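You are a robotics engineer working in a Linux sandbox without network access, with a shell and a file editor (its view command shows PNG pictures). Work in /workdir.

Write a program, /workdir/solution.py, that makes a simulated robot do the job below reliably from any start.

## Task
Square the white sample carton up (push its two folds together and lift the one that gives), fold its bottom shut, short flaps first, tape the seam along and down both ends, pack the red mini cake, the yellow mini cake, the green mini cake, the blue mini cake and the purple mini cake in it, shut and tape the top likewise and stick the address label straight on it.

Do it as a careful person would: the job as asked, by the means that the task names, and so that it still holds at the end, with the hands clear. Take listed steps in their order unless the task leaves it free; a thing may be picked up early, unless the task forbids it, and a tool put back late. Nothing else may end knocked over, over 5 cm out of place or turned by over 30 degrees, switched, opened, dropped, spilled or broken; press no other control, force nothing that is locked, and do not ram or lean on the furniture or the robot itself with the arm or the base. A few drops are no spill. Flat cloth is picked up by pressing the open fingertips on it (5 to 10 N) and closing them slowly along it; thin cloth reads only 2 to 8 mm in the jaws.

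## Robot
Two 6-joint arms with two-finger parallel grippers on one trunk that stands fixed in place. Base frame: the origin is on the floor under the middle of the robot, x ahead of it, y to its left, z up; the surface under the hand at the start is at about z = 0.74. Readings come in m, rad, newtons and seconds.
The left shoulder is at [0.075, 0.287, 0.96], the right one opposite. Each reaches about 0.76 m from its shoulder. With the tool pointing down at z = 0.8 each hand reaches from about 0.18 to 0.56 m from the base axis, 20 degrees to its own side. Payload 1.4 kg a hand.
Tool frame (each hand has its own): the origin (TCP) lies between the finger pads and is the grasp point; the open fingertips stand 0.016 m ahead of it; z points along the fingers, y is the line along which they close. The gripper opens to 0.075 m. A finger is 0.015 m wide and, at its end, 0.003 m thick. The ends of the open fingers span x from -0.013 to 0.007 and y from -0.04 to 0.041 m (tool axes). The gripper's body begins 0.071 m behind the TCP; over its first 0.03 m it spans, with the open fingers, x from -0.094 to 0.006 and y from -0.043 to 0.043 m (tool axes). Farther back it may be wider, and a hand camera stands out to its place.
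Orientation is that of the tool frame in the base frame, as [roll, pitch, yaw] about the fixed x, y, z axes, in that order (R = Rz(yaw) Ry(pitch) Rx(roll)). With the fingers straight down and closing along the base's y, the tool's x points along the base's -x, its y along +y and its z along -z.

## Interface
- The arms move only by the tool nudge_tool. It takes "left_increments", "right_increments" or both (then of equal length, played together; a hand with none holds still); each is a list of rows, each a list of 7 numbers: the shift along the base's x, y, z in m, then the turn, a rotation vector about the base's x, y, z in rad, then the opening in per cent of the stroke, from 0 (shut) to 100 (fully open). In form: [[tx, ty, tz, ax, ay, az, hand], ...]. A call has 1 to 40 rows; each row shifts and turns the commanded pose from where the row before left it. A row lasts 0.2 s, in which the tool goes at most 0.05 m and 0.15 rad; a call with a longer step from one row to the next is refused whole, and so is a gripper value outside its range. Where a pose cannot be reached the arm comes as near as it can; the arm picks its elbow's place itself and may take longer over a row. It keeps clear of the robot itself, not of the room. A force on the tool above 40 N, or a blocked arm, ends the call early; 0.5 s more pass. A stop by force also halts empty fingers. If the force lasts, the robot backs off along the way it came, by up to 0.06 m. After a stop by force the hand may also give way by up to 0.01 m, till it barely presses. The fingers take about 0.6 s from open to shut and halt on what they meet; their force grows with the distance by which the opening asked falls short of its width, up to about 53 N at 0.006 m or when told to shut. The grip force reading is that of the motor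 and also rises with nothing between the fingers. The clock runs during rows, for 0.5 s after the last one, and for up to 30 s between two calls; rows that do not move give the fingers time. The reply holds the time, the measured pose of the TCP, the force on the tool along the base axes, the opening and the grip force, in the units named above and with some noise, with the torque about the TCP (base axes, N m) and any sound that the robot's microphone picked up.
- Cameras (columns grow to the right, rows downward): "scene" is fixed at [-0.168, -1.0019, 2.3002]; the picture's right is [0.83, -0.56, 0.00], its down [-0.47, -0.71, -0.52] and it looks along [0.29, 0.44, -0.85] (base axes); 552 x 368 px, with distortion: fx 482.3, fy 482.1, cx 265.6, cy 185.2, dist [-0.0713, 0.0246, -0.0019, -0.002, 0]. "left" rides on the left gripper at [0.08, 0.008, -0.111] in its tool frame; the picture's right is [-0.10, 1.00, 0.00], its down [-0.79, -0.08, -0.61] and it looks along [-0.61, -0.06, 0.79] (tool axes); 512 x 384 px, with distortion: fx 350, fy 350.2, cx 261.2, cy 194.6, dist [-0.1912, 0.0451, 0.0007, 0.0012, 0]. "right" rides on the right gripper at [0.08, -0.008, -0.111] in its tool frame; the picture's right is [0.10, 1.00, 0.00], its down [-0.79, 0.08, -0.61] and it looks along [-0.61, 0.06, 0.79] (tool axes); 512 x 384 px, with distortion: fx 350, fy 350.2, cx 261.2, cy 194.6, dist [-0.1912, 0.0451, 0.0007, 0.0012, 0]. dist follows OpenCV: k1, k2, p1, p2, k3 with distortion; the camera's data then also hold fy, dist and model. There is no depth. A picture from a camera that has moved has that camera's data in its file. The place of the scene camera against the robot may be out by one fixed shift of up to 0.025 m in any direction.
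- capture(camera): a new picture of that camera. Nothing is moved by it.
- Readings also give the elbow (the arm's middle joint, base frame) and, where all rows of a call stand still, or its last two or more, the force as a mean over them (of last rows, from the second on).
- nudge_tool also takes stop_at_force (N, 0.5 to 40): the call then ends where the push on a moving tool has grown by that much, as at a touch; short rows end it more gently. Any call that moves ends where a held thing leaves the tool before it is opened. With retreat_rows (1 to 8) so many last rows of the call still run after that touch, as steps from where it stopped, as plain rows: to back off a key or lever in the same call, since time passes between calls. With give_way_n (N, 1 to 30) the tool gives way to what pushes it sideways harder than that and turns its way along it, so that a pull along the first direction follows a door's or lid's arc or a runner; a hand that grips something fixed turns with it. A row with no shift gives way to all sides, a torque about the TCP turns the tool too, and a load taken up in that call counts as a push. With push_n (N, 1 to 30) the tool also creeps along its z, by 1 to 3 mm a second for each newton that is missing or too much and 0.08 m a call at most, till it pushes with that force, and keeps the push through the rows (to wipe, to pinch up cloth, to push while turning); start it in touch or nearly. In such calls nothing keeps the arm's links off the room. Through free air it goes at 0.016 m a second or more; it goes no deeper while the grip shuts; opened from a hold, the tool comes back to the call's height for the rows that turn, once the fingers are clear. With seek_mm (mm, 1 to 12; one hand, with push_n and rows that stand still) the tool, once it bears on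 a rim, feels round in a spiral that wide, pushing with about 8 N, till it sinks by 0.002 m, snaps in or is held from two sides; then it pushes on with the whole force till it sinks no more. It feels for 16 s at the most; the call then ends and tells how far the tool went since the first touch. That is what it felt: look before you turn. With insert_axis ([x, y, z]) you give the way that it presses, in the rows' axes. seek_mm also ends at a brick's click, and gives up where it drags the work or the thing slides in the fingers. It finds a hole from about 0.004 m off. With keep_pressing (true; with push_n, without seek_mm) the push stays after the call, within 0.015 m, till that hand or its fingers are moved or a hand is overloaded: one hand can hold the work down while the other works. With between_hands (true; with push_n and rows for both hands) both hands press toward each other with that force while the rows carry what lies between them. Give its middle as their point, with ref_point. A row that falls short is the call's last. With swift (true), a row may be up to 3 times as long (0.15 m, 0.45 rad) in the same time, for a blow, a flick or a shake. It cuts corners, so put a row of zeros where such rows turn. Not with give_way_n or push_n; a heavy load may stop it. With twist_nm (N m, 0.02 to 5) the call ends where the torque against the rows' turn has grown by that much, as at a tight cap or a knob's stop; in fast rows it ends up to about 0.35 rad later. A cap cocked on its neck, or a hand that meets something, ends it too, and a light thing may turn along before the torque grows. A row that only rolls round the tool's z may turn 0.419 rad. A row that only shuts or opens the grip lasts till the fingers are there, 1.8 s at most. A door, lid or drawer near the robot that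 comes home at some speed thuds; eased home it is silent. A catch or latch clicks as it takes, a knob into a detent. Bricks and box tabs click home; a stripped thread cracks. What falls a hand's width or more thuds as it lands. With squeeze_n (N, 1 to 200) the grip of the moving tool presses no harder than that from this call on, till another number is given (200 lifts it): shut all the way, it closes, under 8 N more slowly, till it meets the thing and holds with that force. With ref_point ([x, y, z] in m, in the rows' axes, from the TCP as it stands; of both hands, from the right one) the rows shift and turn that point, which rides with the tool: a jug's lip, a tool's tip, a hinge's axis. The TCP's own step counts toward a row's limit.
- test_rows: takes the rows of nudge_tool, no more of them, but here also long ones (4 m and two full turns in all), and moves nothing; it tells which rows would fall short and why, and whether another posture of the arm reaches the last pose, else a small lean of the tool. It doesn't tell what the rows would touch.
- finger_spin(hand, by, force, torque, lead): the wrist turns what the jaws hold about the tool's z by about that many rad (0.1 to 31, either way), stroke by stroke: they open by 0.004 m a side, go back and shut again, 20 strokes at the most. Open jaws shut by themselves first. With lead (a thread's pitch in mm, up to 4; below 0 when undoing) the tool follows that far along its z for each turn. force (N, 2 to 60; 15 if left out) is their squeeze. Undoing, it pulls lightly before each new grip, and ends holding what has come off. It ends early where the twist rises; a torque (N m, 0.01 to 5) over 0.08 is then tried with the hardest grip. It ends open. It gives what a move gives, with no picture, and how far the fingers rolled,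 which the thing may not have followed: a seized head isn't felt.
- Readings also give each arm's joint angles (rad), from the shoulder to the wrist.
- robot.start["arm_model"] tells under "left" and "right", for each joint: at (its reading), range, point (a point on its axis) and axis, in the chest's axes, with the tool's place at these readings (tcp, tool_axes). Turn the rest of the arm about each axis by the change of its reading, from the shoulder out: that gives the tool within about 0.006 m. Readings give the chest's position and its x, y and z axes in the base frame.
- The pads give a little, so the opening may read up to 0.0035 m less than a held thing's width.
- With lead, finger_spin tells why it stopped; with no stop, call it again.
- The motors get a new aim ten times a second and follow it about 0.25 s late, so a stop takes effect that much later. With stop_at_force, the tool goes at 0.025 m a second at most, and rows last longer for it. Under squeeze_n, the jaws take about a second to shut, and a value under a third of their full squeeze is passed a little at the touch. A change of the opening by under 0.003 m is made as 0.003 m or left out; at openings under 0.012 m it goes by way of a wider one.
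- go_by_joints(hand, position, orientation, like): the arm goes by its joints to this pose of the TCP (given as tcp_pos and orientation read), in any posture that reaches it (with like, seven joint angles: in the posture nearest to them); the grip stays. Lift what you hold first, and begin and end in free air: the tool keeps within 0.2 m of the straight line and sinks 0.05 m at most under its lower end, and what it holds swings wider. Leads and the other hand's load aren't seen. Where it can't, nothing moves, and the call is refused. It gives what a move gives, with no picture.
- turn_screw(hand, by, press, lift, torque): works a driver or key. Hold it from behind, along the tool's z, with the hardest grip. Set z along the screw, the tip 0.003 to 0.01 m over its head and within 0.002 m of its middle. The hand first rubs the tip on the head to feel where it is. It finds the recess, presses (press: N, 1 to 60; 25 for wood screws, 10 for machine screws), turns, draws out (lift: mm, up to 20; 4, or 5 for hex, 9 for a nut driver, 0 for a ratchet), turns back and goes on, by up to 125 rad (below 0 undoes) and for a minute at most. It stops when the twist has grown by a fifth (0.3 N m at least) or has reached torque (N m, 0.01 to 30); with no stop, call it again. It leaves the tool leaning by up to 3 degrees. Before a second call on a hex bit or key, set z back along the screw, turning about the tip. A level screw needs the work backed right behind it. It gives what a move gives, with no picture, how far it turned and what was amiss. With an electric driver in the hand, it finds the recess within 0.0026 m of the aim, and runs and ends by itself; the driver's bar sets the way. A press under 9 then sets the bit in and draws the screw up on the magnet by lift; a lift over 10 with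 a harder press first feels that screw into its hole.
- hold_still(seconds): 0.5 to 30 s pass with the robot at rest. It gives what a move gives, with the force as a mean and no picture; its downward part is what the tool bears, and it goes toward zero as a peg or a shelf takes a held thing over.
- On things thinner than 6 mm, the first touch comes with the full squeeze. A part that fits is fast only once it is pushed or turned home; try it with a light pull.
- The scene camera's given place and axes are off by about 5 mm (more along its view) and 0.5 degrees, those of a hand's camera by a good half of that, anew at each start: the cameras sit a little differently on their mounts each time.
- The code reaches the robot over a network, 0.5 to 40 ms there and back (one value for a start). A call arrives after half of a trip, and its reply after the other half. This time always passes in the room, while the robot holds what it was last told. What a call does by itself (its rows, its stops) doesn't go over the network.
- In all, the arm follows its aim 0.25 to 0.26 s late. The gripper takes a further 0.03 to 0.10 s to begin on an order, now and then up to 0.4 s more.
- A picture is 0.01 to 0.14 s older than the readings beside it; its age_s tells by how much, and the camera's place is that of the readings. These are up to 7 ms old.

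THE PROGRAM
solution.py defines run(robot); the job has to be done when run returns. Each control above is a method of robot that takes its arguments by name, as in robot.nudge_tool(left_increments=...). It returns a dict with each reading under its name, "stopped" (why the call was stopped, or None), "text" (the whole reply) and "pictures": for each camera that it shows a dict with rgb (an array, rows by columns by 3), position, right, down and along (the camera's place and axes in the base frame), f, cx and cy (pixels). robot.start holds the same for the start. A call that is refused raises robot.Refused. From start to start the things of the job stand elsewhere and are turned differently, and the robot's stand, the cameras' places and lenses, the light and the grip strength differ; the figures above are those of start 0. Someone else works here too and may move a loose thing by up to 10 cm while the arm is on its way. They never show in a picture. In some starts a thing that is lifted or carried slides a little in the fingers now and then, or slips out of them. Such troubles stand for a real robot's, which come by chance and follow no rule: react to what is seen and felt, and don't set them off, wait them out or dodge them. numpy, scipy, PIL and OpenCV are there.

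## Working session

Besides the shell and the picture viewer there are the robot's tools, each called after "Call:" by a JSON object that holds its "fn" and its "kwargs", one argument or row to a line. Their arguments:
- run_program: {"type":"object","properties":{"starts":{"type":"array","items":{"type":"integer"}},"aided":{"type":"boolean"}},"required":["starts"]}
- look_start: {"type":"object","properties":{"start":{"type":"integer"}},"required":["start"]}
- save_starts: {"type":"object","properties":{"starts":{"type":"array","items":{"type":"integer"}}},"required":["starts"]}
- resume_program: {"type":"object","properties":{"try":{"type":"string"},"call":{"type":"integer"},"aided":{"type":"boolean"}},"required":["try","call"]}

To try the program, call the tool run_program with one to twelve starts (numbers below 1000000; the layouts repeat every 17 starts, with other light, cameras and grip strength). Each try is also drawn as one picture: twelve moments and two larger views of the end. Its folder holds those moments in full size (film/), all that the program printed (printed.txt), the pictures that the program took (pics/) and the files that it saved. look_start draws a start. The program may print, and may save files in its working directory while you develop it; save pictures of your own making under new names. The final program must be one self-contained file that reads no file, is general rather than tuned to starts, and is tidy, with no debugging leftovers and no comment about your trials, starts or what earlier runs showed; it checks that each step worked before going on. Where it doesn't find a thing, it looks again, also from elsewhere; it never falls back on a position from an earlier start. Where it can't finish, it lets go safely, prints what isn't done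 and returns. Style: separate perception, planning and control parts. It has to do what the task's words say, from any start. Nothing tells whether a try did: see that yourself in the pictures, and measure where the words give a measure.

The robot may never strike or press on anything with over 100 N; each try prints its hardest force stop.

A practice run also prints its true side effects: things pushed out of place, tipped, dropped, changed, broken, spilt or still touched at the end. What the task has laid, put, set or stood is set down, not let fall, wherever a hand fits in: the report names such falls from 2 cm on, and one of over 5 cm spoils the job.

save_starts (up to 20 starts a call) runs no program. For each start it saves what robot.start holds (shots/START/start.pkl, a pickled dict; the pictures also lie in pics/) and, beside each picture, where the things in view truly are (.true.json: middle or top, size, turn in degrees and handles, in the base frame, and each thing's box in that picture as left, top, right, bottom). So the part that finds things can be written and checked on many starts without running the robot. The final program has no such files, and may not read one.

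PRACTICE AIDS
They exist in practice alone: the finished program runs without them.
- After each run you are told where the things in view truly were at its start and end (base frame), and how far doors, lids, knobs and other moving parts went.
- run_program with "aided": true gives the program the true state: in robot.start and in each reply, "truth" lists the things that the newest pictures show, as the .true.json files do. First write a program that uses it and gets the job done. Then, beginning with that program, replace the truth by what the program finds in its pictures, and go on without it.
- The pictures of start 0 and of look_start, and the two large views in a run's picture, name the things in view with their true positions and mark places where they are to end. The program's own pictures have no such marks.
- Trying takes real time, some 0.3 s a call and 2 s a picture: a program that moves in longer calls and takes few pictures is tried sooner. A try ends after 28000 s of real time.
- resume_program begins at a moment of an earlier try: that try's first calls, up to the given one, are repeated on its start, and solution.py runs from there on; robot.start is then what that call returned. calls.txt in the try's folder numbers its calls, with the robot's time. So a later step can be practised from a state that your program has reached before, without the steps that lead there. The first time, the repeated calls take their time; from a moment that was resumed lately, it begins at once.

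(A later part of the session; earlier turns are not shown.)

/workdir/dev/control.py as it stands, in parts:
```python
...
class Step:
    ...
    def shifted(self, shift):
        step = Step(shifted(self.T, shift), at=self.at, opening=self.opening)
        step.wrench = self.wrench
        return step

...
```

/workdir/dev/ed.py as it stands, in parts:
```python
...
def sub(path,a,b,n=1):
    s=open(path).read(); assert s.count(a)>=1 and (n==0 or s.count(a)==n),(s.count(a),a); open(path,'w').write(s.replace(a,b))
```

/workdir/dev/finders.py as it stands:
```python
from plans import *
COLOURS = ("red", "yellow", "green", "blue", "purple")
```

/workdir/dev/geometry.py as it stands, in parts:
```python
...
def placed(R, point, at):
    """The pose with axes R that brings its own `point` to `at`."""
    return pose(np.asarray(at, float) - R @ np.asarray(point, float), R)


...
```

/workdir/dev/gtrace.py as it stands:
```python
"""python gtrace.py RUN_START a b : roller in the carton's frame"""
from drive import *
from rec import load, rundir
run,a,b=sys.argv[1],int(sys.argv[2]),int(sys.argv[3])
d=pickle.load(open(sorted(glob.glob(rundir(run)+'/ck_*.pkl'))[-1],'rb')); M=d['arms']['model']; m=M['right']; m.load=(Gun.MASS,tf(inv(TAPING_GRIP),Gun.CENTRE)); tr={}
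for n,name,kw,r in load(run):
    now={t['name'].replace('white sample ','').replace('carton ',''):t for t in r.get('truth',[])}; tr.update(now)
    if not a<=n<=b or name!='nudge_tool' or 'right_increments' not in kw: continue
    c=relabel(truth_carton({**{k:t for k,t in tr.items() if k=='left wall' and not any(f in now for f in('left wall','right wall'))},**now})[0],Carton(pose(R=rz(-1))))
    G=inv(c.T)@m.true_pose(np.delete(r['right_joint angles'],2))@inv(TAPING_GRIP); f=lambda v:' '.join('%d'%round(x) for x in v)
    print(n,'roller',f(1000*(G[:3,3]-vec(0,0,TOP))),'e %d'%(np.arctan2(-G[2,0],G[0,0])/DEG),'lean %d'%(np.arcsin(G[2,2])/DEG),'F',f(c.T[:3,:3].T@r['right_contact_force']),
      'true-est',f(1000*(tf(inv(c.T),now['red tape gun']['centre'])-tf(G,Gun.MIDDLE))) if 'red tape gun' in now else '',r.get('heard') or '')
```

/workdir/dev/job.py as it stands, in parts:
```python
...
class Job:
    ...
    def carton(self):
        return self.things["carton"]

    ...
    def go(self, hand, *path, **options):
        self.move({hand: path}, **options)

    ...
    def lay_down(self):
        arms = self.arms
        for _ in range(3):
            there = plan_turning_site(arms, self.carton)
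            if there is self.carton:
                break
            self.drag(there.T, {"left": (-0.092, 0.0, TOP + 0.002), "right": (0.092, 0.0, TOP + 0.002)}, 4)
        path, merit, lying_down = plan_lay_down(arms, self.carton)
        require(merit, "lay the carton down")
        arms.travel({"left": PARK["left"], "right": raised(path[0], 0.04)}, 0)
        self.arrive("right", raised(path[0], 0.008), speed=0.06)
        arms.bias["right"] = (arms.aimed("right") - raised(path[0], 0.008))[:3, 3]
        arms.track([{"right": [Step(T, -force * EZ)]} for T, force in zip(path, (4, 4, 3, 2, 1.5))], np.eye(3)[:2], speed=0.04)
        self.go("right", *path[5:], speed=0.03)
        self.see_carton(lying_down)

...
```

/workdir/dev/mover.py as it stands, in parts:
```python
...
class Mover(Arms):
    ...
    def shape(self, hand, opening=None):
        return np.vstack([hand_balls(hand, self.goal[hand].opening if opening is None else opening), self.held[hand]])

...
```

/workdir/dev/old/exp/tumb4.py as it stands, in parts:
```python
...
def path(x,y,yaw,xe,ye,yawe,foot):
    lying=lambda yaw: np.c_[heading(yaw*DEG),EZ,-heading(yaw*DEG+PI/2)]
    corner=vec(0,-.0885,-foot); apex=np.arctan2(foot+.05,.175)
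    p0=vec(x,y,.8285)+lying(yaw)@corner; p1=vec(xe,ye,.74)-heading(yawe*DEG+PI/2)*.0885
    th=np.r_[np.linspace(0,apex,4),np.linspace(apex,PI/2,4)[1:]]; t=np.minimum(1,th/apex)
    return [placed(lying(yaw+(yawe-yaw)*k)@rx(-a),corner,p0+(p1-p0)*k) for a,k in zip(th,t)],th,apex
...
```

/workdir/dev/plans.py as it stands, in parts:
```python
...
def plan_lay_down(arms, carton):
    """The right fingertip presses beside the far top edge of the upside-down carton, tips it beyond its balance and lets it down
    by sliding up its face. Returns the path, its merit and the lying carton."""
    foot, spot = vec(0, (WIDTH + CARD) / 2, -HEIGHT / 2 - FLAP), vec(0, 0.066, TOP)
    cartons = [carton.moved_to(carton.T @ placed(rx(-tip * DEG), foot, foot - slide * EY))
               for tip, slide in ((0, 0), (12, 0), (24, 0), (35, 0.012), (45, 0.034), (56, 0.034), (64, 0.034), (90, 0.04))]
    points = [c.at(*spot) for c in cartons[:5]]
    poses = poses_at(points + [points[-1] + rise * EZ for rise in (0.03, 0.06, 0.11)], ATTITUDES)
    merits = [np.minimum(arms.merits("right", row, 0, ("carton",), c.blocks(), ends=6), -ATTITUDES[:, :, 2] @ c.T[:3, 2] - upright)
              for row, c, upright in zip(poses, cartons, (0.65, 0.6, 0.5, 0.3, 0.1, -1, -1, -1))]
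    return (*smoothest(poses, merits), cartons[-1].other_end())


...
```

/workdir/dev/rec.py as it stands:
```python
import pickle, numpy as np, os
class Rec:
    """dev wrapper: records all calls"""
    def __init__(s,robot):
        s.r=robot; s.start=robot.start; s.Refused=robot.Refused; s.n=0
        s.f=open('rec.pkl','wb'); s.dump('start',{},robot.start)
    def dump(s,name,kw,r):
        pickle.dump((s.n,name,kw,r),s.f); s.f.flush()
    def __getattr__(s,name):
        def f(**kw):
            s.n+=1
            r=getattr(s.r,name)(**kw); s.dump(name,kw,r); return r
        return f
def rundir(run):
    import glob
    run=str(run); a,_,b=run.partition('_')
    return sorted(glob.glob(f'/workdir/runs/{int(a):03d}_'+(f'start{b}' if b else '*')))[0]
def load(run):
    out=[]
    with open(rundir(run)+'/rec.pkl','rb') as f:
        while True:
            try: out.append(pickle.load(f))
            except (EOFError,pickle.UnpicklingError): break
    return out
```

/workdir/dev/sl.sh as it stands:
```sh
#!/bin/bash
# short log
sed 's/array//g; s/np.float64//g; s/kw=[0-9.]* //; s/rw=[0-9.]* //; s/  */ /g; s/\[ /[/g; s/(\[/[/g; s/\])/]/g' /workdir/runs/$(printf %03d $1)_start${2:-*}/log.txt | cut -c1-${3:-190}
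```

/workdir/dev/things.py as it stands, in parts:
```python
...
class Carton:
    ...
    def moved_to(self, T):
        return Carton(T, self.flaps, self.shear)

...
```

```bash
cd /workdir/dev && cat planning.py search.py survey.py ed.py dry.py go.sh
```

```text
from survey import *


# =====================================================================================
# Planning: clearances and paths
# =====================================================================================
def balls(a, b, radius, count):
    """A row of spheres (x, y, z, radius) from a to b."""
    return np.c_[np.linspace(a, b, count), np.full(count, radius)]


def hand_balls(hand, opening):
    """Spheres that cover the gripper and its camera in the tool frame; the first four are the fingers' ends."""
    half = opening / 2
    fingers = [(x, side * (half + y), z, r) for x, y, z, r in (
        (-0.002, 0, 0.011, 0.005), (-0.004, 0, -0.004, 0.009), (-0.009, 0.001, -0.024, 0.014), (-0.008, 0.007, -0.052, 0.015),
        (-0.035, 0.007, -0.052, 0.015), (-0.06, 0.007, -0.066, 0.013)) for side in (-1, 1)]
    body = [(x, y, -0.088, 0.02) for x in (-0.012, -0.044, -0.076) for y in (-0.027, 0, 0.027)]
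    camera = vec(0.08, 0.008 * SIDE[hand], -0.115)
    return np.vstack([fingers, body, balls((-0.044, 0, -0.125), (-0.044, 0, -0.18), 0.038, 3),
                      balls((0, 0, -0.112), camera, 0.008, 5)[:-1], np.r_[camera, 0.018]])


def turns(axis, angles):
    """Rotations about a coordinate axis by many angles."""
    i, j = (axis + 1) % 3, (axis + 2) % 3
    R = np.zeros((len(angles), 3, 3))
    R[:, axis, axis] = 1
    R[:, i, i] = R[:, j, j] = np.cos(angles)
    R[:, j, i] = np.sin(angles)
    R[:, i, j] = -R[:, j, i]
    return R


def arm_balls(model, postures, in_hand):
    """Centres (posture, sphere, xyz) and radii of the spheres of a hand and of its arm."""
    s, q = -SIDE[model.hand], np.atleast_2d(postures) + model.zeros
    R = turns(2, s * q[:, 0])
    shoulder = arm_base(model.hand) + 0.02 * R[:, :, 0]
    R = R @ turns(1, q[:, 1])
    elbow = shoulder + 0.264 * R[:, :, 2]
    R = R @ turns(1, q[:, 2] - PI / 2)
    heel, knuckle = elbow + 0.06 * R[:, :, 2] + 0.06 * R[:, :, 0], elbow + R @ vec(0.245, 0, 0.06)
    R = R @ turns(1, q[:, 3])
    wrist = knuckle + 0.074 * R[:, :, 0]
    motor = wrist + 0.066 * R[:, :, 2]
    R = R @ turns(2, -s * (q[:, 4] - PI / 2)) @ turns(0, s * q[:, 5]) @ TOOL_AXES
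    tool = wrist[:, None] + (in_hand[:, :3] + WRIST_TO_TCP) @ R.transpose(0, 2, 1)
    links = ([motor, (motor + knuckle) / 2] + list(np.linspace(knuckle, heel, 5)) + list(np.linspace(elbow, shoulder, 5)[:3]))
    radii = [0.04, 0.036] + [0.042] * 5 + [0.048] * 3
    return tf(model.base, np.concatenate([tool, np.stack(links, 1)], 1)), np.r_[in_hand[:, 3], radii]


class Block:
    """A box-shaped obstacle, given by its range along each axis of a frame."""

    def __init__(self, T, x, y, z):
        self.T, self.half = T @ pose(np.mean([x, y, z], 1)), np.abs(np.diff([x, y, z]).ravel()) / 2

    def distance(self, points):
        outside = np.abs((points - self.T[:3, 3]) @ self.T[:3, :3]) - self.half
        return np.sqrt((np.maximum(outside, 0) ** 2).sum(-1)) + np.minimum(outside.max(-1), 0)


class Solid(list):
    """Blocks that stand fixed."""

    def blocks(self):
        return self


TABLE = Solid([Block(np.eye(4), (-2, 2), (-2, 2), (0, TABLE_Z))])
TRUNK = Solid([Block(np.eye(4), (-0.3, 0.163), (-0.44, 0.44), (0.7, 0.863)), Block(np.eye(4), (-0.1, 0.04), (-0.055, 0.055), (0.8, 2))])


def gaps(centres, radii, blocks):
    """For each posture, the least distance between its spheres and the blocks."""
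    return np.min([(block.distance(centres) - radii).min(-1) for block in blocks], 0)


def gaps_between(a, b):
    """For each posture, the least distance between two sets of spheres."""
    (A, ra), (B, rb) = a, b
    square = (A ** 2).sum(-1)[:, :, None] + (B ** 2).sum(-1)[:, None] - 2 * A @ B.transpose(0, 2, 1)
    return (np.sqrt(np.maximum(square, 0)) - ra[:, None] - rb).min((1, 2))


class Room:
    """Judges the postures of one arm among the obstacles and beside the other arm."""

    def __init__(self, model, in_hand, blocks, other=None):
        self.model, self.in_hand, self.blocks, self.other = model, in_hand, blocks, other

    def clearance(self, postures):
        centres, radii = own = arm_balls(self.model, postures, self.in_hand)
        column = np.tile(arm_base(self.model.hand) - vec(0, 0.07)[:, None] * EZ, (len(centres), 1, 1))
        root = np.concatenate([centres[:, -3:], column], 1), vec(0.06, 0.06, 0.06, 0.074, 0.055)
        count = len(self.in_hand)
        gap = np.minimum(gaps(*own, self.blocks), gaps_between((centres[:, :count], radii[:count]), root))
        return gap if self.other is None else np.minimum(gap, gaps_between(own, self.other))

    def route(self, start, goal, wanted=0.025, tries=600):
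        """Postures that lead from start to goal by straight joint moves, or None."""
        ends, spare = np.array([start, goal]), self.clearance([start, goal]) - 0.003

        def free(a, b):
            q = np.linspace(a, b, int(np.abs(b - a).max() / 0.04) + 2)
            needed = np.minimum(wanted, (spare + 0.04 * np.abs(q[:, None] - ends).max(-1)).min(1))
            return bool((self.clearance(q) >= needed).all())

        if free(start, goal):
            return [goal]
        random = np.random.default_rng(0)
        trees = [[start]], [[goal]]
        for k in range(tries):
            centre = start + (goal - start) * random.random() + vec(0, -0.25, -0.1, 0, 0, 0)
            target = np.clip(centre + random.normal(0, min(0.8, 0.2 + k / 200), 6), JOINT_LOW + 0.08, JOINT_HIGH - 0.08)
            target[2] = max(target[2], 0.7)
            reached = []
            for tree in trees:
                path = min(tree, key=lambda path: norm(path[-1] - target))
                for part in (1, 0.4):
                    q = path[-1] + (target - path[-1]) * part
                    if free(path[-1], q):
                        tree.append(path + [q])
                        reached += [tree[-1]] * (part == 1)
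                        break
            if len(reached) == 2:
                path = reached[0] + reached[1][-2::-1]
                for _ in range(3):
                    path = [q for a, b in zip(path, path[1:]) for q in (a, (a + b) / 2)] + [goal]
                    short, k = [start], 0
                    while k < len(path) - 1:
                        k = next(j for j in range(len(path) - 1, k, -1) if j == k + 1 or free(path[k], path[j]))
                        short.append(path[k])
                    path = short
                return path[1:]
        return None
from things import *


def roomiest(merits, step=1):
    """Merits by (waypoint, manner, setting): one manner, and a setting at each waypoint that changes by little.
    Returns the manner, the settings and their least merit."""
    cost = np.exp(-np.clip(merits, -0.5, 0.5) / 0.06)
    settings = np.arange(merits.shape[2])
    change = np.abs(settings[:, None] - settings)
    change = np.where(change > step, 1e9, 0.003 * change ** 2)
    total, came_from = cost[0], []
    for row in cost[1:]:
        options = total[:, None, :] + change
        came_from.append(options.argmin(2))
        total = options.min(2) + row
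    manner, setting = np.unravel_index(total.argmin(), total.shape)
    chosen = [setting]
    for back in came_from[::-1]:
        chosen.insert(0, back[manner, chosen[0]])
    return manner, chosen, float(merits[np.arange(len(chosen)), manner, chosen].min())


ATTITUDES = np.array([rz(a * DEG) @ ry((p - 90) * DEG) @ FINGERS_DOWN @ rz(r * DEG)
                      for p in range(20, 101, 10) for a in range(-105, 106, 15) for r in range(-100, 101, 25)])


def poses_at(points, attitudes, held=TIP):
    """Poses by (point, attitude) that bring a point of the tool to each of the points."""
    T = np.tile(np.eye(4), (len(points), len(attitudes), 1, 1))
    T[..., :3, :3], T[..., :3, 3] = attitudes, np.asarray(points)[:, None] - attitudes @ held
    return T


def best_pair(arms, poses, merits, opening, count=40):
    """Of each hand's paths, poses by (waypoint, choice), the two that are roomiest together, and their merit."""
    top = {hand: np.argsort(-merits[hand])[:count] for hand in SIDE}
    spheres = {hand: [arms.spheres(hand, poses[hand][:, k], opening) for k in top[hand]] for hand in SIDE}
    found = (-9, 0, 0)
    for i, a in zip(top["left"], spheres["left"]):
        for j, b in zip(top["right"], spheres["right"]):
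            own = min(merits["left"][i], merits["right"][j]) + 0.05 * (merits["left"][i] + merits["right"][j])
            if own > found[0]:
                found = max(found, (min(own, 12 * gaps_between(a, b).min()), i, j))
    return {"left": poses["left"][:, found[1]], "right": poses["right"][:, found[2]]}, found[0]


def smoothest(poses, merits, turn=0.45, stiffness=0.3):
    """One of the poses, given by (waypoint, choice), at each waypoint: roomy ones, with small turns between them."""
    good = [np.argsort(-row)[:400] for row in merits]
    total, came_from = 0, []
    for k, chosen in enumerate(good):
        if k:
            trace = poses[k][chosen, :3, :3].reshape(-1, 9) @ poses[k - 1][good[k - 1], :3, :3].reshape(-1, 9).T
            angle = np.arccos(np.clip((trace - 1) / 2, -1, 1))
            options = total + np.where(angle > turn, 1e9, stiffness * angle ** 2)
            came_from.append(options.argmin(1))
            total = options.min(1)
        total = total + np.exp(-np.clip(merits[k][chosen], -0.5, 0.5) / 0.06)
    picks = [int(total.argmin())]
    for back in came_from[::-1]:
        picks.insert(0, back[picks[0]])
    picks = [chosen[pick] for chosen, pick in zip(good, picks)]
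    return [row[k] for row, k in zip(poses, picks)], min(row[k] for row, k in zip(merits, picks)) - 9 * (total.min() > 1e8)


def smoothest_pair(arms, poses, merits, opening, **options):
    """Paths for both hands that also keep them clear of each other."""
    def beside(hand, path):
        return smoothest(poses[hand], [kept_apart(arms, hand, choices, row, opening, arms.spheres(OTHER[hand], [T], opening))
                                       for row, choices, T in zip(merits[hand], poses[hand], path)], **options)

    results = []
    for hand in SIDE:
        paths, worth = {hand: smoothest(poses[hand], merits[hand], **options)[0]}, {}
        for _ in range(3):
            hand = OTHER[hand]
            paths[hand], worth[hand] = beside(hand, paths[OTHER[hand]])
        results.append((paths, min(worth.values())))
    return max(results, key=lambda result: result[1])


def cone(direction, tilts, around=12, rolls=12):
    """Attitudes whose z leans from a direction by the given angles (degrees)."""
    F = frame(direction, x=vec(0.1, 0.2, 0.3))
    return np.array([F @ rz(a) @ ry(tilt * DEG) @ rz(roll - a) for tilt in tilts
                     for a in np.arange(around if tilt else 1) * 2 * PI / around for roll in np.arange(rolls) * 2 * PI / rolls])


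def between(A, B, part):
    return moved(A, difference(A, B) * part)


def along(path, knots):
    """The pose, as a function of a value, on a path whose poses belong to the knots."""
    def at(value):
        place = np.interp(value, knots, range(len(knots))) if knots[0] < knots[-1] else np.interp(-value, -np.array(knots), range(len(knots)))
        k = min(int(place), len(knots) - 2)
        return between(path[k], path[k + 1], place - k)
    return at


def best(choices, merits, what, enough=0.3, liking=0.0):
    """The choice with the highest merit; among those with enough, the best liked."""
    k = int(np.argmax(np.minimum(merits, enough) + 0.01 * np.asarray(merits) + liking))
    require(merits[k], what)
    return choices[k]


def require(merit, what):
    if merit < -0.04:
        raise Failure("there is no room or reach to %s" % what)


def apart(arms, hand, poses, opening, spheres):
    """Merits of poses for keeping clear of the other arm in all of its given postures."""
    own = arms.spheres(hand, poses, opening)
    return 0.03 + 10 * np.min([gaps_between(own, (centres[None], spheres[1])) for centres in spheres[0]], 0)


def kept_apart(arms, hand, poses, merits, opening, spheres):
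    merits, fit = np.array(merits), np.asarray(merits) > -0.1
    if fit.any():
        merits[fit] = np.minimum(merits[fit], apart(arms, hand, poses[fit], opening, spheres))
    return merits
from control import *
SURVEY = {
    "left": [(-0.4, -0.4, 2.1, 1.3, 1.3, -1.6), (0.8, 0.1, 2.1, 1.1, 2.4, -1.0), (0.6, 0.3, 1.4, 1.2, 1.8, -0.8),
             (0.6, 0.1, 1.6, 1.0, 1.6, 0.4), (0.4, -0.4, 2.3, 0.4, 1.2, 1.7), (0.2, 0.0, 2.2, 0.3, 0.8, 1.4),
             (0.2, 0.4, 1.7, 1.3, 0.8, 1.6), (0.0, 0.0, 1.5, 1.4, 1.57, 0.0)],
    "right": [(0.7, -0.1, 2.2, 0.5, 2.4, -0.9), (0.0, -0.2, 2.2, 0.7, 2.3, -1.8), (-0.8, 0.4, 1.4, 1.3, 1.6, -1.1),
              (-0.8, 0.0, 2.1, 0.9, 0.9, 1.4), (-0.3, 0.0, 1.7, 1.3, 1.8, 1.6), (0.4, 0.2, 1.3, 1.4, 1.5, 1.5),
              (0.2, 0.3, 1.9, 0.8, 0.8, 1.8), (0.0, -0.1, 1.5, 1.3, 1.57, 0.0)]}
PARK = {"left": vec(-0.5, -0.3, 1.7, 1.3, 1.57, 0), "right": vec(-0.7, -0.3, 1.7, 1.3, 1.57, 0)}
def survey(arms):
    views=[]
    arms.swing({h:[PARK[h]] for h in SIDE})
    for hand in SIDE:
        for q in SURVEY[hand]:
            arms.jump(hand,vec(*q)); arms.rest(); views.append(arms.look(hand))
        arms.jump(hand,PARK[hand])
    return views
"""dev helper: replace whole functions/methods by name"""
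import re
def put(path,new,name=None,after=None):
    s=open(path).read(); new=new.strip('\n')+'\n'
    ind=re.match(r' *',new)[0]; own=re.search(r'(?:def|class) (\w+)',new)[1]
    def span(n):
        m=re.search(r'^%s(?:def|class) %s\b'%(ind,n),s,re.M); assert m,n
        e=re.compile(r'\n\n+(?= {0,%d}\S)|\n*\Z'%len(ind)).search(s,m.end()); return m.start(),e.start()+1
    if after: a=b=span(after)[1]; new=('\n' if ind else '\n\n')+new
    else: a,b=span(name or own)
    open(path,'w').write(s[:a]+new+s[b:])
def cut(path,name):
    s=open(path).read(); m=re.search(r'^( *)(?:def|class) %s\b'%name,s,re.M)
    e=re.compile(r'\n\n+(?= {0,%d}\S)|\n*\Z'%len(m[1])).search(s,m.end()); open(path,'w').write(s[:m.start()]+s[e.end():])
def sub(path,a,b,n=1):
    s=open(path).read(); assert s.count(a)>=1 and (n==0 or s.count(a)==n),(s.count(a),a); open(path,'w').write(s.replace(a,b))
"""dry run of the job against an ideal robot and world: python dry.py LAYOUT|CHECKPOINT [until] [noise]"""
from drive import *
import drive, lab
class Dry:
    class Refused(Exception): pass
    def __init__(s,start):
        s.r={k:v for k,v in start.items() if k!='truth'}; s.r['pictures']=pickle.load(open('/workdir/shots/3/start.pkl','rb'))['pictures']; s.start=s.r; s.t=0; s.n=0
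        s.T={h:forward(h,np.delete(s.r[h+'_joint angles'],2)) for h in SIDE}; s.truth={}; s.cakes=[]; s.all_cakes={}
    def reply(s):
        r=dict(s.r); r['stopped']=None; r['text']=''; r['time']=s.t; s.n+=1
        for h in SIDE:
            r[h+'_joint angles']=np.insert(inverse(h,s.T[h]),2,0); r[h+'_tcp_pos']=s.T[h][:3,3]; r[h+'_orientation']=Rotation.from_matrix(s.T[h][:3,:3]).as_euler('xyz')
        return r
    def nudge_tool(s,**k):
        n=0
        for h in SIDE:
            for row in k.get(h+'_increments',[]):
                assert norm(row[:3])<=.05 and norm(row[3:6])<=.15, row
                s.T[h]=moved(s.T[h],np.array(row[:6]))
            n=max(n,len(k.get(h+'_increments',[])))
        s.t+=n*.2+.5; return s.reply()
    def go_by_joints(s,hand,position,orientation,like=None):
        s.T[hand]=pose(position,Rotation.from_euler('xyz',orientation).as_matrix()); s.t+=2; return s.reply()
    def hold_still(s,seconds): s.t+=seconds; return s.reply()
    def capture(s,camera): return s.reply()
def dry(what,until=None,noise=0.,seed=0,verbose=True):
    os.makedirs('/workdir/tmp/dry',exist_ok=True); os.chdir('/workdir/tmp/dry'); rnd=np.random.default_rng(seed)
    def jitter(c):
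        if not noise: return c
        return c.moved_to(turned(shifted(c.T,np.r_[rnd.normal(0,noise*.01,2),0]),rz(rnd.normal(0,noise*3*DEG)),c.T[:3,3]))
    J.find_carton=lambda views,expected,arms: jitter(expected)
    J.find_cake=lambda views,name,expected: expected
    J.find_gun=J.find_feeder=lambda views,expected: expected
    J.confirm=lambda *a: None
    low=[]
    def require(merit,what):
        if merit<float(os.environ.get("LOW",.1)): low.append('%s %.2f'%(what,merit))
    import search, plans
    J.require=search.require=plans.require=require
    Arms.where=lambda s,h: s.aimed(h) if h in s.goal else s.model[h].true_pose(s.joints(h))
    if isinstance(what,str):
        d=Dry(pickle.load(open(what,'rb'))['reading']); job=Job(d); after=load_checkpoint(job,d,what); d.T=dict(job.arms.aim)
    else:
        d=Dry(pickle.load(open('/workdir/shots/3/start.pkl','rb'))); job=Job(d); job.things.update(what); after='survey'; job.arms.swing({h:[PARK[h]] for h in SIDE})
    todo=steps(); names=[n for n,_ in todo]; out=[]
    for name,f in todo[names.index(after)+1:names.index(until)+1 if until else None]:
        t,c=d.t,time.time(); del low[:]
        try: f(job)
        except Exception as e:
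            if verbose: traceback.print_exc()
            out.append('%s FAILED %s %s'%(name,e,low)); print(out[-1]) if verbose else 0; break
        if low: out.append('%s: %s'%(name,'; '.join(low)))
        if verbose: print('%-9s %4.0fs cpu %.1f %s'%(name,d.t-t,time.time()-c,'; '.join(low)),flush=True)
    return job,out,d.t
def layout(s):
    f=glob.glob('/workdir/runs/*_start%d/see_*_things.pkl'%s)
    if f: return pickle.load(open(sorted(f)[-1],'rb'))['true']
    from rec import load
    class L: truth={}; all_cakes={}; n=0
    for x in load('6_%d'%s):
        for t in x[3].get('truth',[]):
            if t['name']=='mini cake': L.all_cakes[tuple(t['centre'])]=t
            else: L.truth[t['name'].replace('white sample ','').replace('carton ','')]=t
    views,scene,_=pickle.load(open(glob.glob('/workdir/runs/006_start%d/survey.pkl'%s)[0],'rb')); T=Truth(L,s); T.keep=lambda *a:0
    return T.find_things(views,scene)
if __name__=='__main__':
    a=sys.argv[1:]+[None]*3
    job,_,t=dry(layout(int(a[0])) if a[0].isdigit() else a[0],a[1] if a[1]!='-' else None,float(a[2] or 0)); print('total %.0f s'%t)
#!/bin/bash
# go.sh [checkpoint-glob] [until]: write the dev stub
ck=None; [ -n "$1" ] && [ "$1" != - ] && ck="'$(ls /workdir/runs/$1 | tail -1)'"
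un=None; [ -n "$2" ] && un="'$2'"
printf "import sys\nsys.path.insert(0,'/workdir/dev')\nimport drive\ndef run(robot): drive.run(robot,$ck,$un)\n" > /workdir/solution.py; tail -1 /workdir/solution.py
```

```bash
cd /workdir/dev && cat > /tmp/e.py <<'E'
from ed import *
sub('plans.py','''    cartons = [carton.moved_to(carton.T @ placed(rx(-tip * DEG), foot, foot - slide * EY))
               for tip, slide in ((0, 0), (12, 0), (24, 0), (35, 0.012), (45, 0.034), (56, 0.034), (64, 0.034), (90, 0.04))]''',
'''    cartons = [carton.moved_to(carton.T @ placed(rx(-tip * DEG), foot, foot)) for tip in (0, 12, 24, 35, 46, 56, 64, 90)]''')
sub('job.py','''        self.go("right", *path[5:], speed=0.03)''','''        self.go("right", *[shifted(T, arms.bias["right"]) for T in path[5:]], speed=0.03)''')
E
./py /tmp/e.py && LOW=.15 python dry.py /workdir/runs/056_start3/ck_331_b_tape.pkl
```

```text
lay         39s cpu 5.6 
stand2      18s cpu 0.5 
t_spread    23s cpu 0.7 spread the long flaps 0.10
red         27s cpu 0.8 
yellow      22s cpu 0.8 pack the yellow cake 0.07
green       22s cpu 0.9 pack the green cake 0.13
blue        47s cpu 2.0 move the blue cake 0.09; take the blue cake 0.14; pack the blue cake 0.10; take the blue cake 0.09
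purple      47s cpu 1.4 move the purple cake 0.14; pack the purple cake 0.06
t_short     43s cpu 0.7 
t_far       47s cpu 0.5 
t_long      36s cpu 0.5 fold a flap 0.13
t_tape      88s cpu 1.2 take the tape gun 0.12
label       66s cpu 1.1 
home        14s cpu 0.2 
total 539 s
```

Call:
{"fn": "resume_program", "kwargs": {
  "try": "056_start3",
  "call": 331,
  "aided": true
}}

```text
start 3: the program ran to its end; ended at 1020 s after 302 calls; force stops 0; side effects: so carton front top is still touched; so gun is still touched; picture: runs/062_start3/film.png
truly, at the start (base frame, m): white sample carton middle [0.372, -0.214, 0.742], turned -88.0 degrees; mini cake middle [0.294, 0.19, 0.76], turned 18.0 degrees; white sample carton inside top [0.327, -0.216, 0.828], turned -88.0 degrees; mini cake middle [0.327, 0.031, 0.76], turned -106.0 degrees; mini cake middle [0.42, -0.016, 0.76], turned -171.0 degrees; mini cake middle [0.541, -0.087, 0.76], turned 9.0 degrees; mini cake middle [0.376, 0.221, 0.76], turned -108.0 degrees; address label middle [0.537, 0.071, 0.815], turned -88.0 degrees; white sample carton left bottom flap middle [0.28, -0.183, 0.749], turned to 0.0 degrees (shut 90.0, open 0.0); white sample carton left wall middle [0.37, -0.179, 0.749], turned to 2.0 degrees (shut 90.0, open 0.0); white sample carton front bottom flap middle [0.278, -0.218, 0.742], turned to 0.0 degrees (shut 90.0, open 0.0); white sample carton left top flap middle [0.46, -0.175, 0.749], turned to 0.0 degrees (shut 90.0, open 0.0); white sample carton front top flap middle [0.465, -0.21, 0.742], turned to 0.0 degrees (shut 90.0, open 0.0); white sample carton back bottom flap middle [0.285, -0.388, 0.752], turned to 0.0 degrees (shut 90.0, open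 0.0); white sample carton back wall middle [0.379, -0.384, 0.752], turned to 178.0 degrees (shut 90.0, open 0.0); white sample carton right bottom flap middle [0.29, -0.423, 0.745], turned to -0.0 degrees (shut 90.0, open 0.0)
truly, at the end (base frame, m): white sample carton middle [0.513, -0.201, 0.792], turned -63.0 degrees; address label middle [0.537, 0.071, 0.815], turned -88.0 degrees; white sample carton left top flap middle [0.403, -0.172, 0.839], turned to 90.0 degrees (shut 90.0, open 0.0); red tape gun middle [0.361, -0.078, 0.993], turned -64.0 degrees; white sample carton front top flap middle [0.474, -0.221, 0.843], turned to 90.3 degrees (shut 90.0, open 0.0); white sample carton left wall middle [0.382, -0.134, 0.792], turned to 87.9 degrees (shut 90.0, open 0.0); white sample carton back top flap middle [0.399, -0.265, 0.843], turned to 90.2 degrees (shut 90.0, open 0.0); white sample carton right top flap middle [0.471, -0.314, 0.839], turned to 90.0 degrees (shut 90.0, open 0.0); white sample carton back wall middle [0.36, -0.284, 0.792], turned to 92.1 degrees (shut 90.0, open 0.0); white sample carton right wall middle [0.491, -0.352, 0.792], turned to 87.9 degrees (shut 90.0, open 0.0); label feeder middle [0.563, 0.072, 0.777], turned -88.0 degrees; leaflet middle [0.87, -0.266, 0.873], turned -88.0 degrees
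truly, parts that move: white sample carton left bottom flap turns from 90 (shut) to 0 (open) degrees: 0 at the start, 0 to 90 on the way, 89.7 at the end; white sample carton left wall turns from 90 (shut) to 0 (open) degrees: 2 at the start, 2 to 87.9 on the way, 87.9 at the end; white sample carton front bottom flap turns from 90 (shut) to 0 (open) degrees: 0 at the start, 0 to 90.2 on the way, 90 at the end; white sample carton left top flap turns from 90 (shut) to 0 (open) degrees: 0 at the start, 0 to 101 on the way, 90 at the end; white sample carton front top flap turns from 90 (shut) to 0 (open) degrees: 0 at the start, -43.7 to 90.3 on the way, 90.3 at the end; white sample carton back bottom flap turns from 90 (shut) to 0 (open) degrees: 0 at the start, 0 to 90.3 on the way, 90 at the end; white sample carton back wall turns from 90 (shut) to 0 (open) degrees: 178 at the start, 92.1 to 178 on the way, 92.1 at the end; white sample carton right bottom flap turns from 90 (shut) to 0 (open) degrees: -0 at the start, -0 to 92.6 on the way, 89.7 at the end
FAILED 630 an arm was stopped: out of reach, approached as far as the arm can: row 3 (row 3: the arm would meet the other arm; short by 0.006 m and 0.035 rad)
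```

View /workdir/runs/062_start3/film.png

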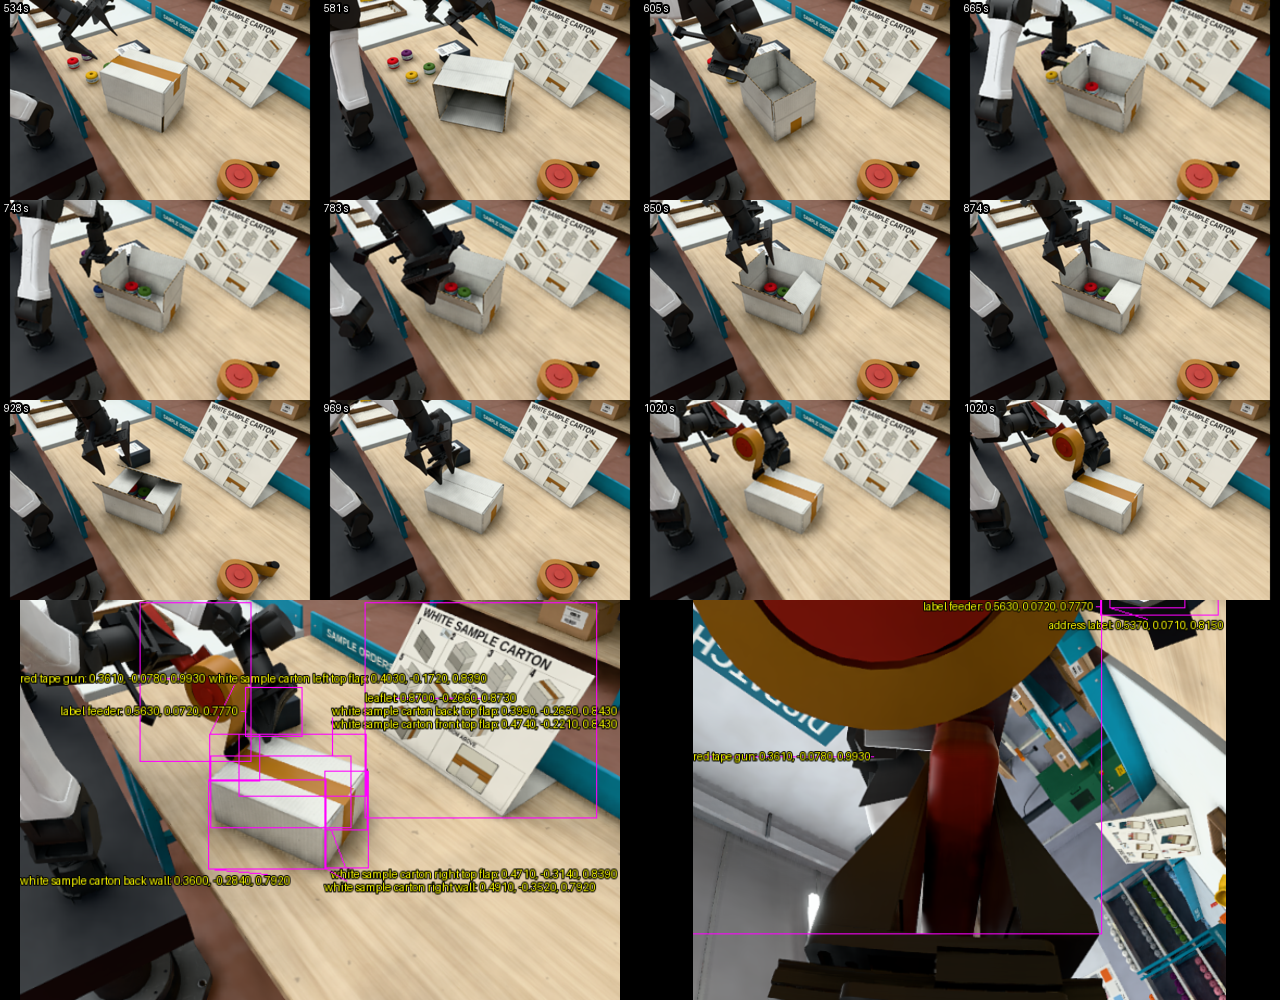

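```bash
cd /workdir/dev && ./sl.sh 62 3 170; ./py gtrace.py 62_3 612 632
```

```text
SEE 342 at [0.386 -0.304 0.876] yaw -68.0 z[0. -0. 1.] shear 2.1 LRNF 90 93 90 90 / 1 0 1 2 off [6. -4. 0. 0. 0. 2.] fit 0.0013
SEE 356 at [0.499 -0.247 0.828] yaw -48.1 z[-0.74 -0.67 0. ] shear -2.1 LRNF 1 0 2 1 / 90 91 90 90 off [-95. -27. 0. -0. -0. 20.] fit 0.0017
CK 356 lay t=581
SEE 368 at [0.401 -0.242 0.792] yaw -87.3 z[0. 0. 1.] shear -2.1 LRNF 1 0 1 6 / 90 90 90 90 off [-29. -2. 0. -0. 0. -2.] fit 0.0023
CK 368 stand2 t=605
SEE 382 at [0.435 -0.24 0.792] yaw -60.9 z[0. -0. 1.] shear -2.1 LRNF 1 0 -28 -23 / 90 90 90 90 off [5. 0. -0. 0. 0. -1.] fit 0.0016
CK 382 t_spread t=629
CAKE 386 red [0.294, 0.19, 0.76] [0. 0.]
CK 401 red t=660
CAKE 405 yellow [0.327, 0.031, 0.76] [0. 0.]
CK 418 yellow t=688
CAKE 422 green [0.42, 0.05, 0.76] [0. 0.]
CK 437 green t=715
CAKE 441 blue [0.546, -0.051, 0.76] [0.001 -0.001]
CAKE 458 blue [0.322, -0.075, 0.76] [0.002 0. ]
CK 471 blue t=764
CAKE 475 purple [0.376, 0.221, 0.76] [0. 0.]
CAKE 494 purple [0.321, -0.094, 0.76] [0.001 0.006]
CK 508 purple t=822
SEE 527 at [0.429 -0.242 0.792] yaw -60.8 z[-0. -0. 1.] shear -2.1 LRNF 1 58 -28 -23 / 90 90 90 90 off [-7. -2. 0. -0. -0. 0.] fit 0.0017
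SEE 545 at [0.429 -0.241 0.792] yaw -61.2 z[0. -0. 1.] shear -2.1 LRNF 1 89 -28 -23 / 90 90 90 90 off [-0. 1. -0. 0. 0. -0.] fit 0.0011
CK 545 t_short t=874
SEE 577 at [0.43 -0.242 0.792] yaw -60.5 z[0. -0. 1.] shear -2.1 LRNF 89 89 -28 52 / 90 90 90 90 off [1. -2. 0. -0. 0. 1.] fit 0.0021
CK 577 t_far t=928
SEE 596 at [0.436 -0.243 0.792] yaw -63.4 z[-0. -0. 1.] shear -2.1 LRNF 89 89 53 43 / 90 90 90 90 off [7. -1. 0. -0. -0. -3.] fit 0.0019
SEE 603 at [0.436 -0.243 0.792] yaw -63.4 z[0. 0. 1.] shear -2.1 LRNF 90 90 90 90 / 90 90 90 90 off [-0. -0. -0. -0. 0. 0.] fit 0.0015
CK 603 t_long t=969
GUN 606 [-0.003 -0.003 0. 0. 0. 0. ]
TEXT 615 heard: rip
HEARD 615 rip
TEXT 616 heard: snap, rip
HEARD 616 snap, rip
TEXT 617 heard: rip
HEARD 617 rip
TEXT 620 heard: rip
HEARD 620 rip
TEXT 621 heard: rip
HEARD 621 rip
TEXT 622 heard: rip
HEARD 622 rip
TEXT 626 heard: rip, rip
HEARD 626 rip, rip
TEXT 627 heard: rip, rip
HEARD 627 rip, rip
TEXT 628 heard: rip
HEARD 628 rip
TEXT 629 heard: rip
HEARD 629 rip
TEXT 630 right hand out of reach, approached as far as the arm can: row 3 (row 3: the arm would meet the other arm; short by 0.006 m and 0.035 rad)
Traceback (most recent call last):
 File "/workdir/dev/drive.py", line 95, in run
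 try: play(job,lab,after,until)
 ~~~~^^^^^^^^^^^^^^^^^^^^^
 File "/workdir/dev/drive.py", line 88, in play
 f(job); checkpoint(job,lab,name); job.last=name
 ~^^^^^
 File "/workdir/dev/job.py", line 403, in tape
 run(steps[HAND_OVER + 1:-3]
 ~~~^^^^^^^^^^^^^^^^^^^^^^^^^
 File "/workdir/dev/job.py", line 391, in run
 arms.track[{"right": [s]}], R.T[np.abs(pressing) < 1.2], speed=0.05)
 ~~~~~~~~~~^^^^^^^^^^^^^^^^^^^^^^^^^^^^^^^^^^^^^^^^^^^^^^^^^^^^^^^^^^^
 File "/workdir/dev/control.py", line 194, in track
 raise Failure("an arm was stopped: %s" % stop)
geometry.Failure: an arm was stopped: out of reach, approached as far as the arm can: row 3 (row 3: the arm would meet the other arm; short by 0.006 m and 0.035 rad)

CK 630 t_long t=1020
END at [0.436 -0.243 0.792] yaw -63.5 z[0. 0. 1.] shear -2.1 LRNF 90 90 90 90 / 90 90 90 90
612 roller 170 -1 -59 e 115 lean 0 F 4 3 -5 true-est -1 0 1 
613 roller 170 -1 -59 e 115 lean 0 F 4 2 -6 true-est -1 0 1 
614 roller 138 -2 -55 e 115 lean 0 F 5 2 -5 true-est -1 1 1 
615 roller 133 0 -54 e 116 lean 0 F 9 1 -6 true-est 2 -1 1 rip
616 roller 133 -1 -32 e 115 lean 0 F 3 1 -7 true-est 2 0 2 snap, rip
617 roller 105 0 12 e 115 lean 0 F 6 2 -4 true-est 1 0 2 rip
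618 roller 104 -1 15 e 110 lean 0 F 4 1 -4 true-est 0 0 1 
619 roller 102 0 11 e 103 lean 0 F 5 2 0 true-est 0 0 2 
620 roller 100 -2 10 e 98 lean 1 F 7 2 4 true-est 0 1 3 rip
621 roller 81 1 9 e 91 lean 0 F 4 1 6 true-est 2 1 4 rip
622 roller 37 -1 8 e 86 lean 1 F 4 2 6 true-est 2 3 4 rip
626 roller -17 0 7 e 80 lean 1 F 3 3 8 true-est 2 3 6 rip, rip
627 roller -66 0 8 e 71 lean 1 F 3 1 4 true-est 2 4 5 rip, rip
628 roller -102 2 9 e 61 lean 0 F 2 -2 2 true-est 1 4 3 rip
629 roller -116 1 9 e 50 lean 0 F 2 -3 -2 true-est 1 3 3 rip
630 roller -119 1 10 e 45 lean 0 F 3 -4 -1 true-est 1 4 2 
```

```bash
cd /workdir/dev && python trace.py 62_3 343 353; grep HEARD ../runs/056_start3/log.txt | tr '\n' ';'; ./py gtrace.py 56_3 291 299; ls ../runs/062_start3/pics | tail -4; cat crop.py
```

```text
343 l*[277 405 1054] w0 r*[445 -282 970] w0 [0.386 -0.304 0.876] yaw -68.1 z[-0. 0. 1.] shear 2.1 LRNF 90 93 90 90 / 1 0 1 0 x^0
344 l[277 406 1054] w0 r*[448 -281 942] w0 [0.386 -0.304 0.876] yaw -68.1 z[-0. 0. 1.] shear 2.1 LRNF 90 93 90 90 / 1 0 1 0 x^0
345 l[277 406 1054] w0 r*[447 -279 937] w0 [0.386 -0.304 0.876] yaw -68.1 z[-0. 0. 1.] shear 2.1 LRNF 90 93 90 90 / 1 0 1 0 x^0
346 l[277 406 1054] w0 r*[442 -277 926] w0 [0.386 -0.303 0.876] yaw -68.3 z[-0. -0. 1.] shear 2.1 LRNF 90 93 90 90 / 1 0 1 0 x^-0
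347 l[277 406 1054] w0 r*[481 -262 927] w0 [0.417 -0.291 0.89] yaw -68.1 z[0.18 0.07 0.98] shear 2.1 LRNF 90 93 90 90 / 1 0 1 0 x^-0
348 l[277 406 1054] w0 r*[522 -247 920] w0 [0.451 -0.277 0.899] yaw -68.1 z[0.39 0.16 0.91] shear 2.1 LRNF 90 93 90 90 / 1 0 1 0 x^-0
349 l[277 406 1054] w0 r*[554 -237 907] w0 [0.48 -0.268 0.9] yaw -68.5 z[0.55 0.22 0.81] shear 2.1 LRNF 90 92 90 90 / 1 0 1 0 x^-0
350 l[277 406 1054] w0 r*[580 -226 886] w0 [0.506 -0.258 0.895] yaw -68.7 z[0.67 0.26 0.7] shear 2.1 LRNF 90 92 90 90 / 1 0 1 0 x^-0
351 l[277 406 1054] w0 r*[579 -226 990] w0 [0.499 -0.247 0.828] yaw -48.1 z[0.74 0.67 0.] shear 2.1 LRNF 90 91 90 90 / 1 0 1 0 x^0
352 l*[510 -32 1008] w75 r*[483 -305 1056] w75 [0.499 -0.247 0.828] yaw -48.1 z[0.74 0.67 -0.] shear 2.1 LRNF 90 91 90 90 / 1 0 1 0 x^0
353 l[510 -32 1008] w75 r[483 -305 1056] w75 [0.499 -0.247 0.828] yaw -48.1 z[0.74 0.67 -0.] shear 2.1 LRNF 90 91 90 90 / 1 0 1 0 x^0
HEARD 296 rip;HEARD 297 rip;HEARD 300 rip;HEARD 301 rip;HEARD 302 rip;HEARD 306 rip, rip;HEARD 307 rip, rip;HEARD 308 rip;HEARD 309 rip;HEARD 313 rip;HEARD 314 rip;HEARD 317 snap;291 roller 480 -75 -114 e 1 lean 88 F 1 1 -7 true-est 1 1 4 
292 roller 171 -1 -46 e 114 lean 0 F 6 1 -1 true-est 0 -4 1 
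293 roller 171 -1 -47 e 114 lean 0 F 2 0 -3 true-est 0 -4 1 
294 roller 141 -2 -63 e 115 lean 0 F 6 2 -3 true-est 0 -5 1 
295 roller 133 -2 -58 e 116 lean 0 F 9 2 -4 true-est 2 -6 0 
296 roller 133 -1 -32 e 116 lean 0 F 3 -1 -7 true-est 2 -6 0 rip
297 roller 133 0 -3 e 111 lean 0 F 3 -1 -8 true-est 1 -4 -1 rip
298 roller 108 0 21 e 109 lean 0 F 5 3 -3 true-est 0 -3 -1 
299 roller 105 -3 12 e 103 lean 1 F 5 3 -1 true-est 0 -3 1 
692_left.json
692_left.png
693_right.json
693_right.png
import sys,glob,cv2,numpy as np
from rec import rundir
# crop.py run x0 y0 x1 y1 scale cols names...
run=rundir(sys.argv[1]); x0,y0,x1,y1=map(int,sys.argv[2:6]); sc=float(sys.argv[6]); cols=int(sys.argv[7]); ims=[]
for n in sys.argv[8:]:
    for f in sorted(glob.glob(run+'/pics/'+n+'*.png')):
        im=cv2.resize(cv2.imread(f)[y0:y1,x0:x1],None,fx=sc,fy=sc,interpolation=cv2.INTER_CUBIC); cv2.putText(im,f.split('/')[-1][:-4],(3,14),0,0.5,(0,255,255),1); ims.append(im)
while len(ims)%cols: ims.append(np.zeros_like(ims[0]))
cv2.imwrite('/workdir/tmp/m.png',np.vstack([np.hstack(ims[i:i+cols]) for i in range(0,len(ims),cols)]))
```

```bash
cd /workdir/dev && ls ../runs/062_start3/ ../runs/062_start3/film | head -80 | tr '\n' ' '; python crop.py 62_3 170 120 350 280 5 1 691_scene
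```

```text
../runs/062_start3/: calls.txt ck_356_lay.pkl ck_368_stand2.pkl ck_382_t_spread.pkl ck_401_red.pkl ck_418_yellow.pkl ck_437_green.pkl ck_471_blue.pkl ck_508_purple.pkl ck_545_t_short.pkl ck_577_t_far.pkl ck_603_t_long.pkl ck_630_t_long_failed.pkl film film.png log.txt pics printed.txt rec.pkl see_342_carton.pkl see_356_carton.pkl see_368_carton.pkl see_382_carton.pkl see_386_cake.pkl see_405_cake.pkl see_422_cake.pkl see_441_cake.pkl see_458_cake.pkl see_475_cake.pkl see_494_cake.pkl see_527_carton.pkl see_545_carton.pkl see_577_carton.pkl see_596_carton.pkl see_603_carton.pkl see_606_gun.pkl solution.py  ../runs/062_start3/film: 00_534s.png 01_581s.png 02_605s.png 03_665s.png 04_743s.png 05_783s.png 06_850s.png 07_874s.png 08_928s.png 09_969s.png 10_1020s.png 11_1020s.png 
```

View /workdir/tmp/m.png

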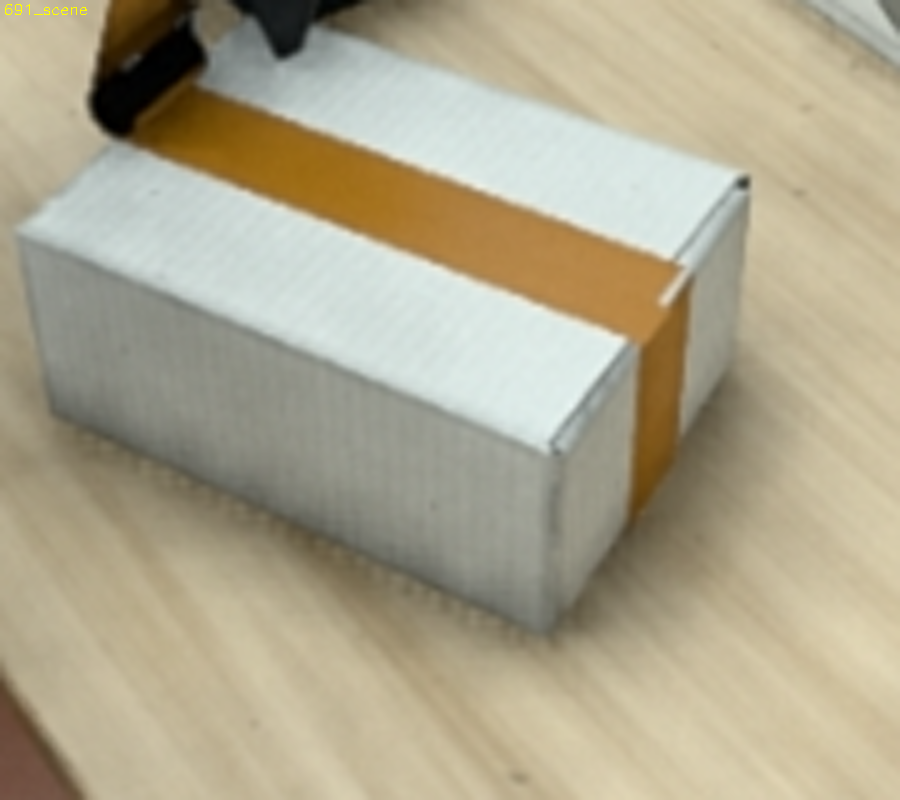

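```bash
cd /workdir/dev && cat > sv.py <<'E'
"""sv.py scale cols FILEGLOB[:idx,...] ...: montage of the views in see_ pickles"""
import sys,glob,pickle,cv2,numpy as np
from job import *
ims=[]; sc=float(sys.argv[1]); cols=int(sys.argv[2])
for a in sys.argv[3:]:
    g,_,idx=a.partition(':')
    for f in sorted(glob.glob('/workdir/runs/'+g)):
        d=pickle.load(open(f,'rb'))
        for i in (map(int,idx.split(',')) if idx else range(len(d['views']))):
            im=np.zeros((384,552,3),np.uint8); r=d['views'][i].rgb[:384,:552,::-1]; im[:r.shape[0],:r.shape[1]]=r
            im=cv2.resize(im,None,fx=sc,fy=sc,interpolation=cv2.INTER_AREA if sc<1 else cv2.INTER_CUBIC); cv2.putText(im,f.split('/')[-2][4:]+' '+f.split('/')[-1][4:-4],(3,12),0,0.4,(0,255,255),1); ims.append(im)
while len(ims)%cols: ims.append(np.zeros_like(ims[0]))
cv2.imwrite('/workdir/tmp/m.png',np.vstack([np.hstack(ims[i:i+cols]) for i in range(0,len(ims),cols)]))
E
python sv.py .8 3 '062*/see_342*:1' '062*/see_527*:1,2' '062*/see_596*:1' '062*/see_603*:2' '062*/see_606*'
```

```text
(no output)
```

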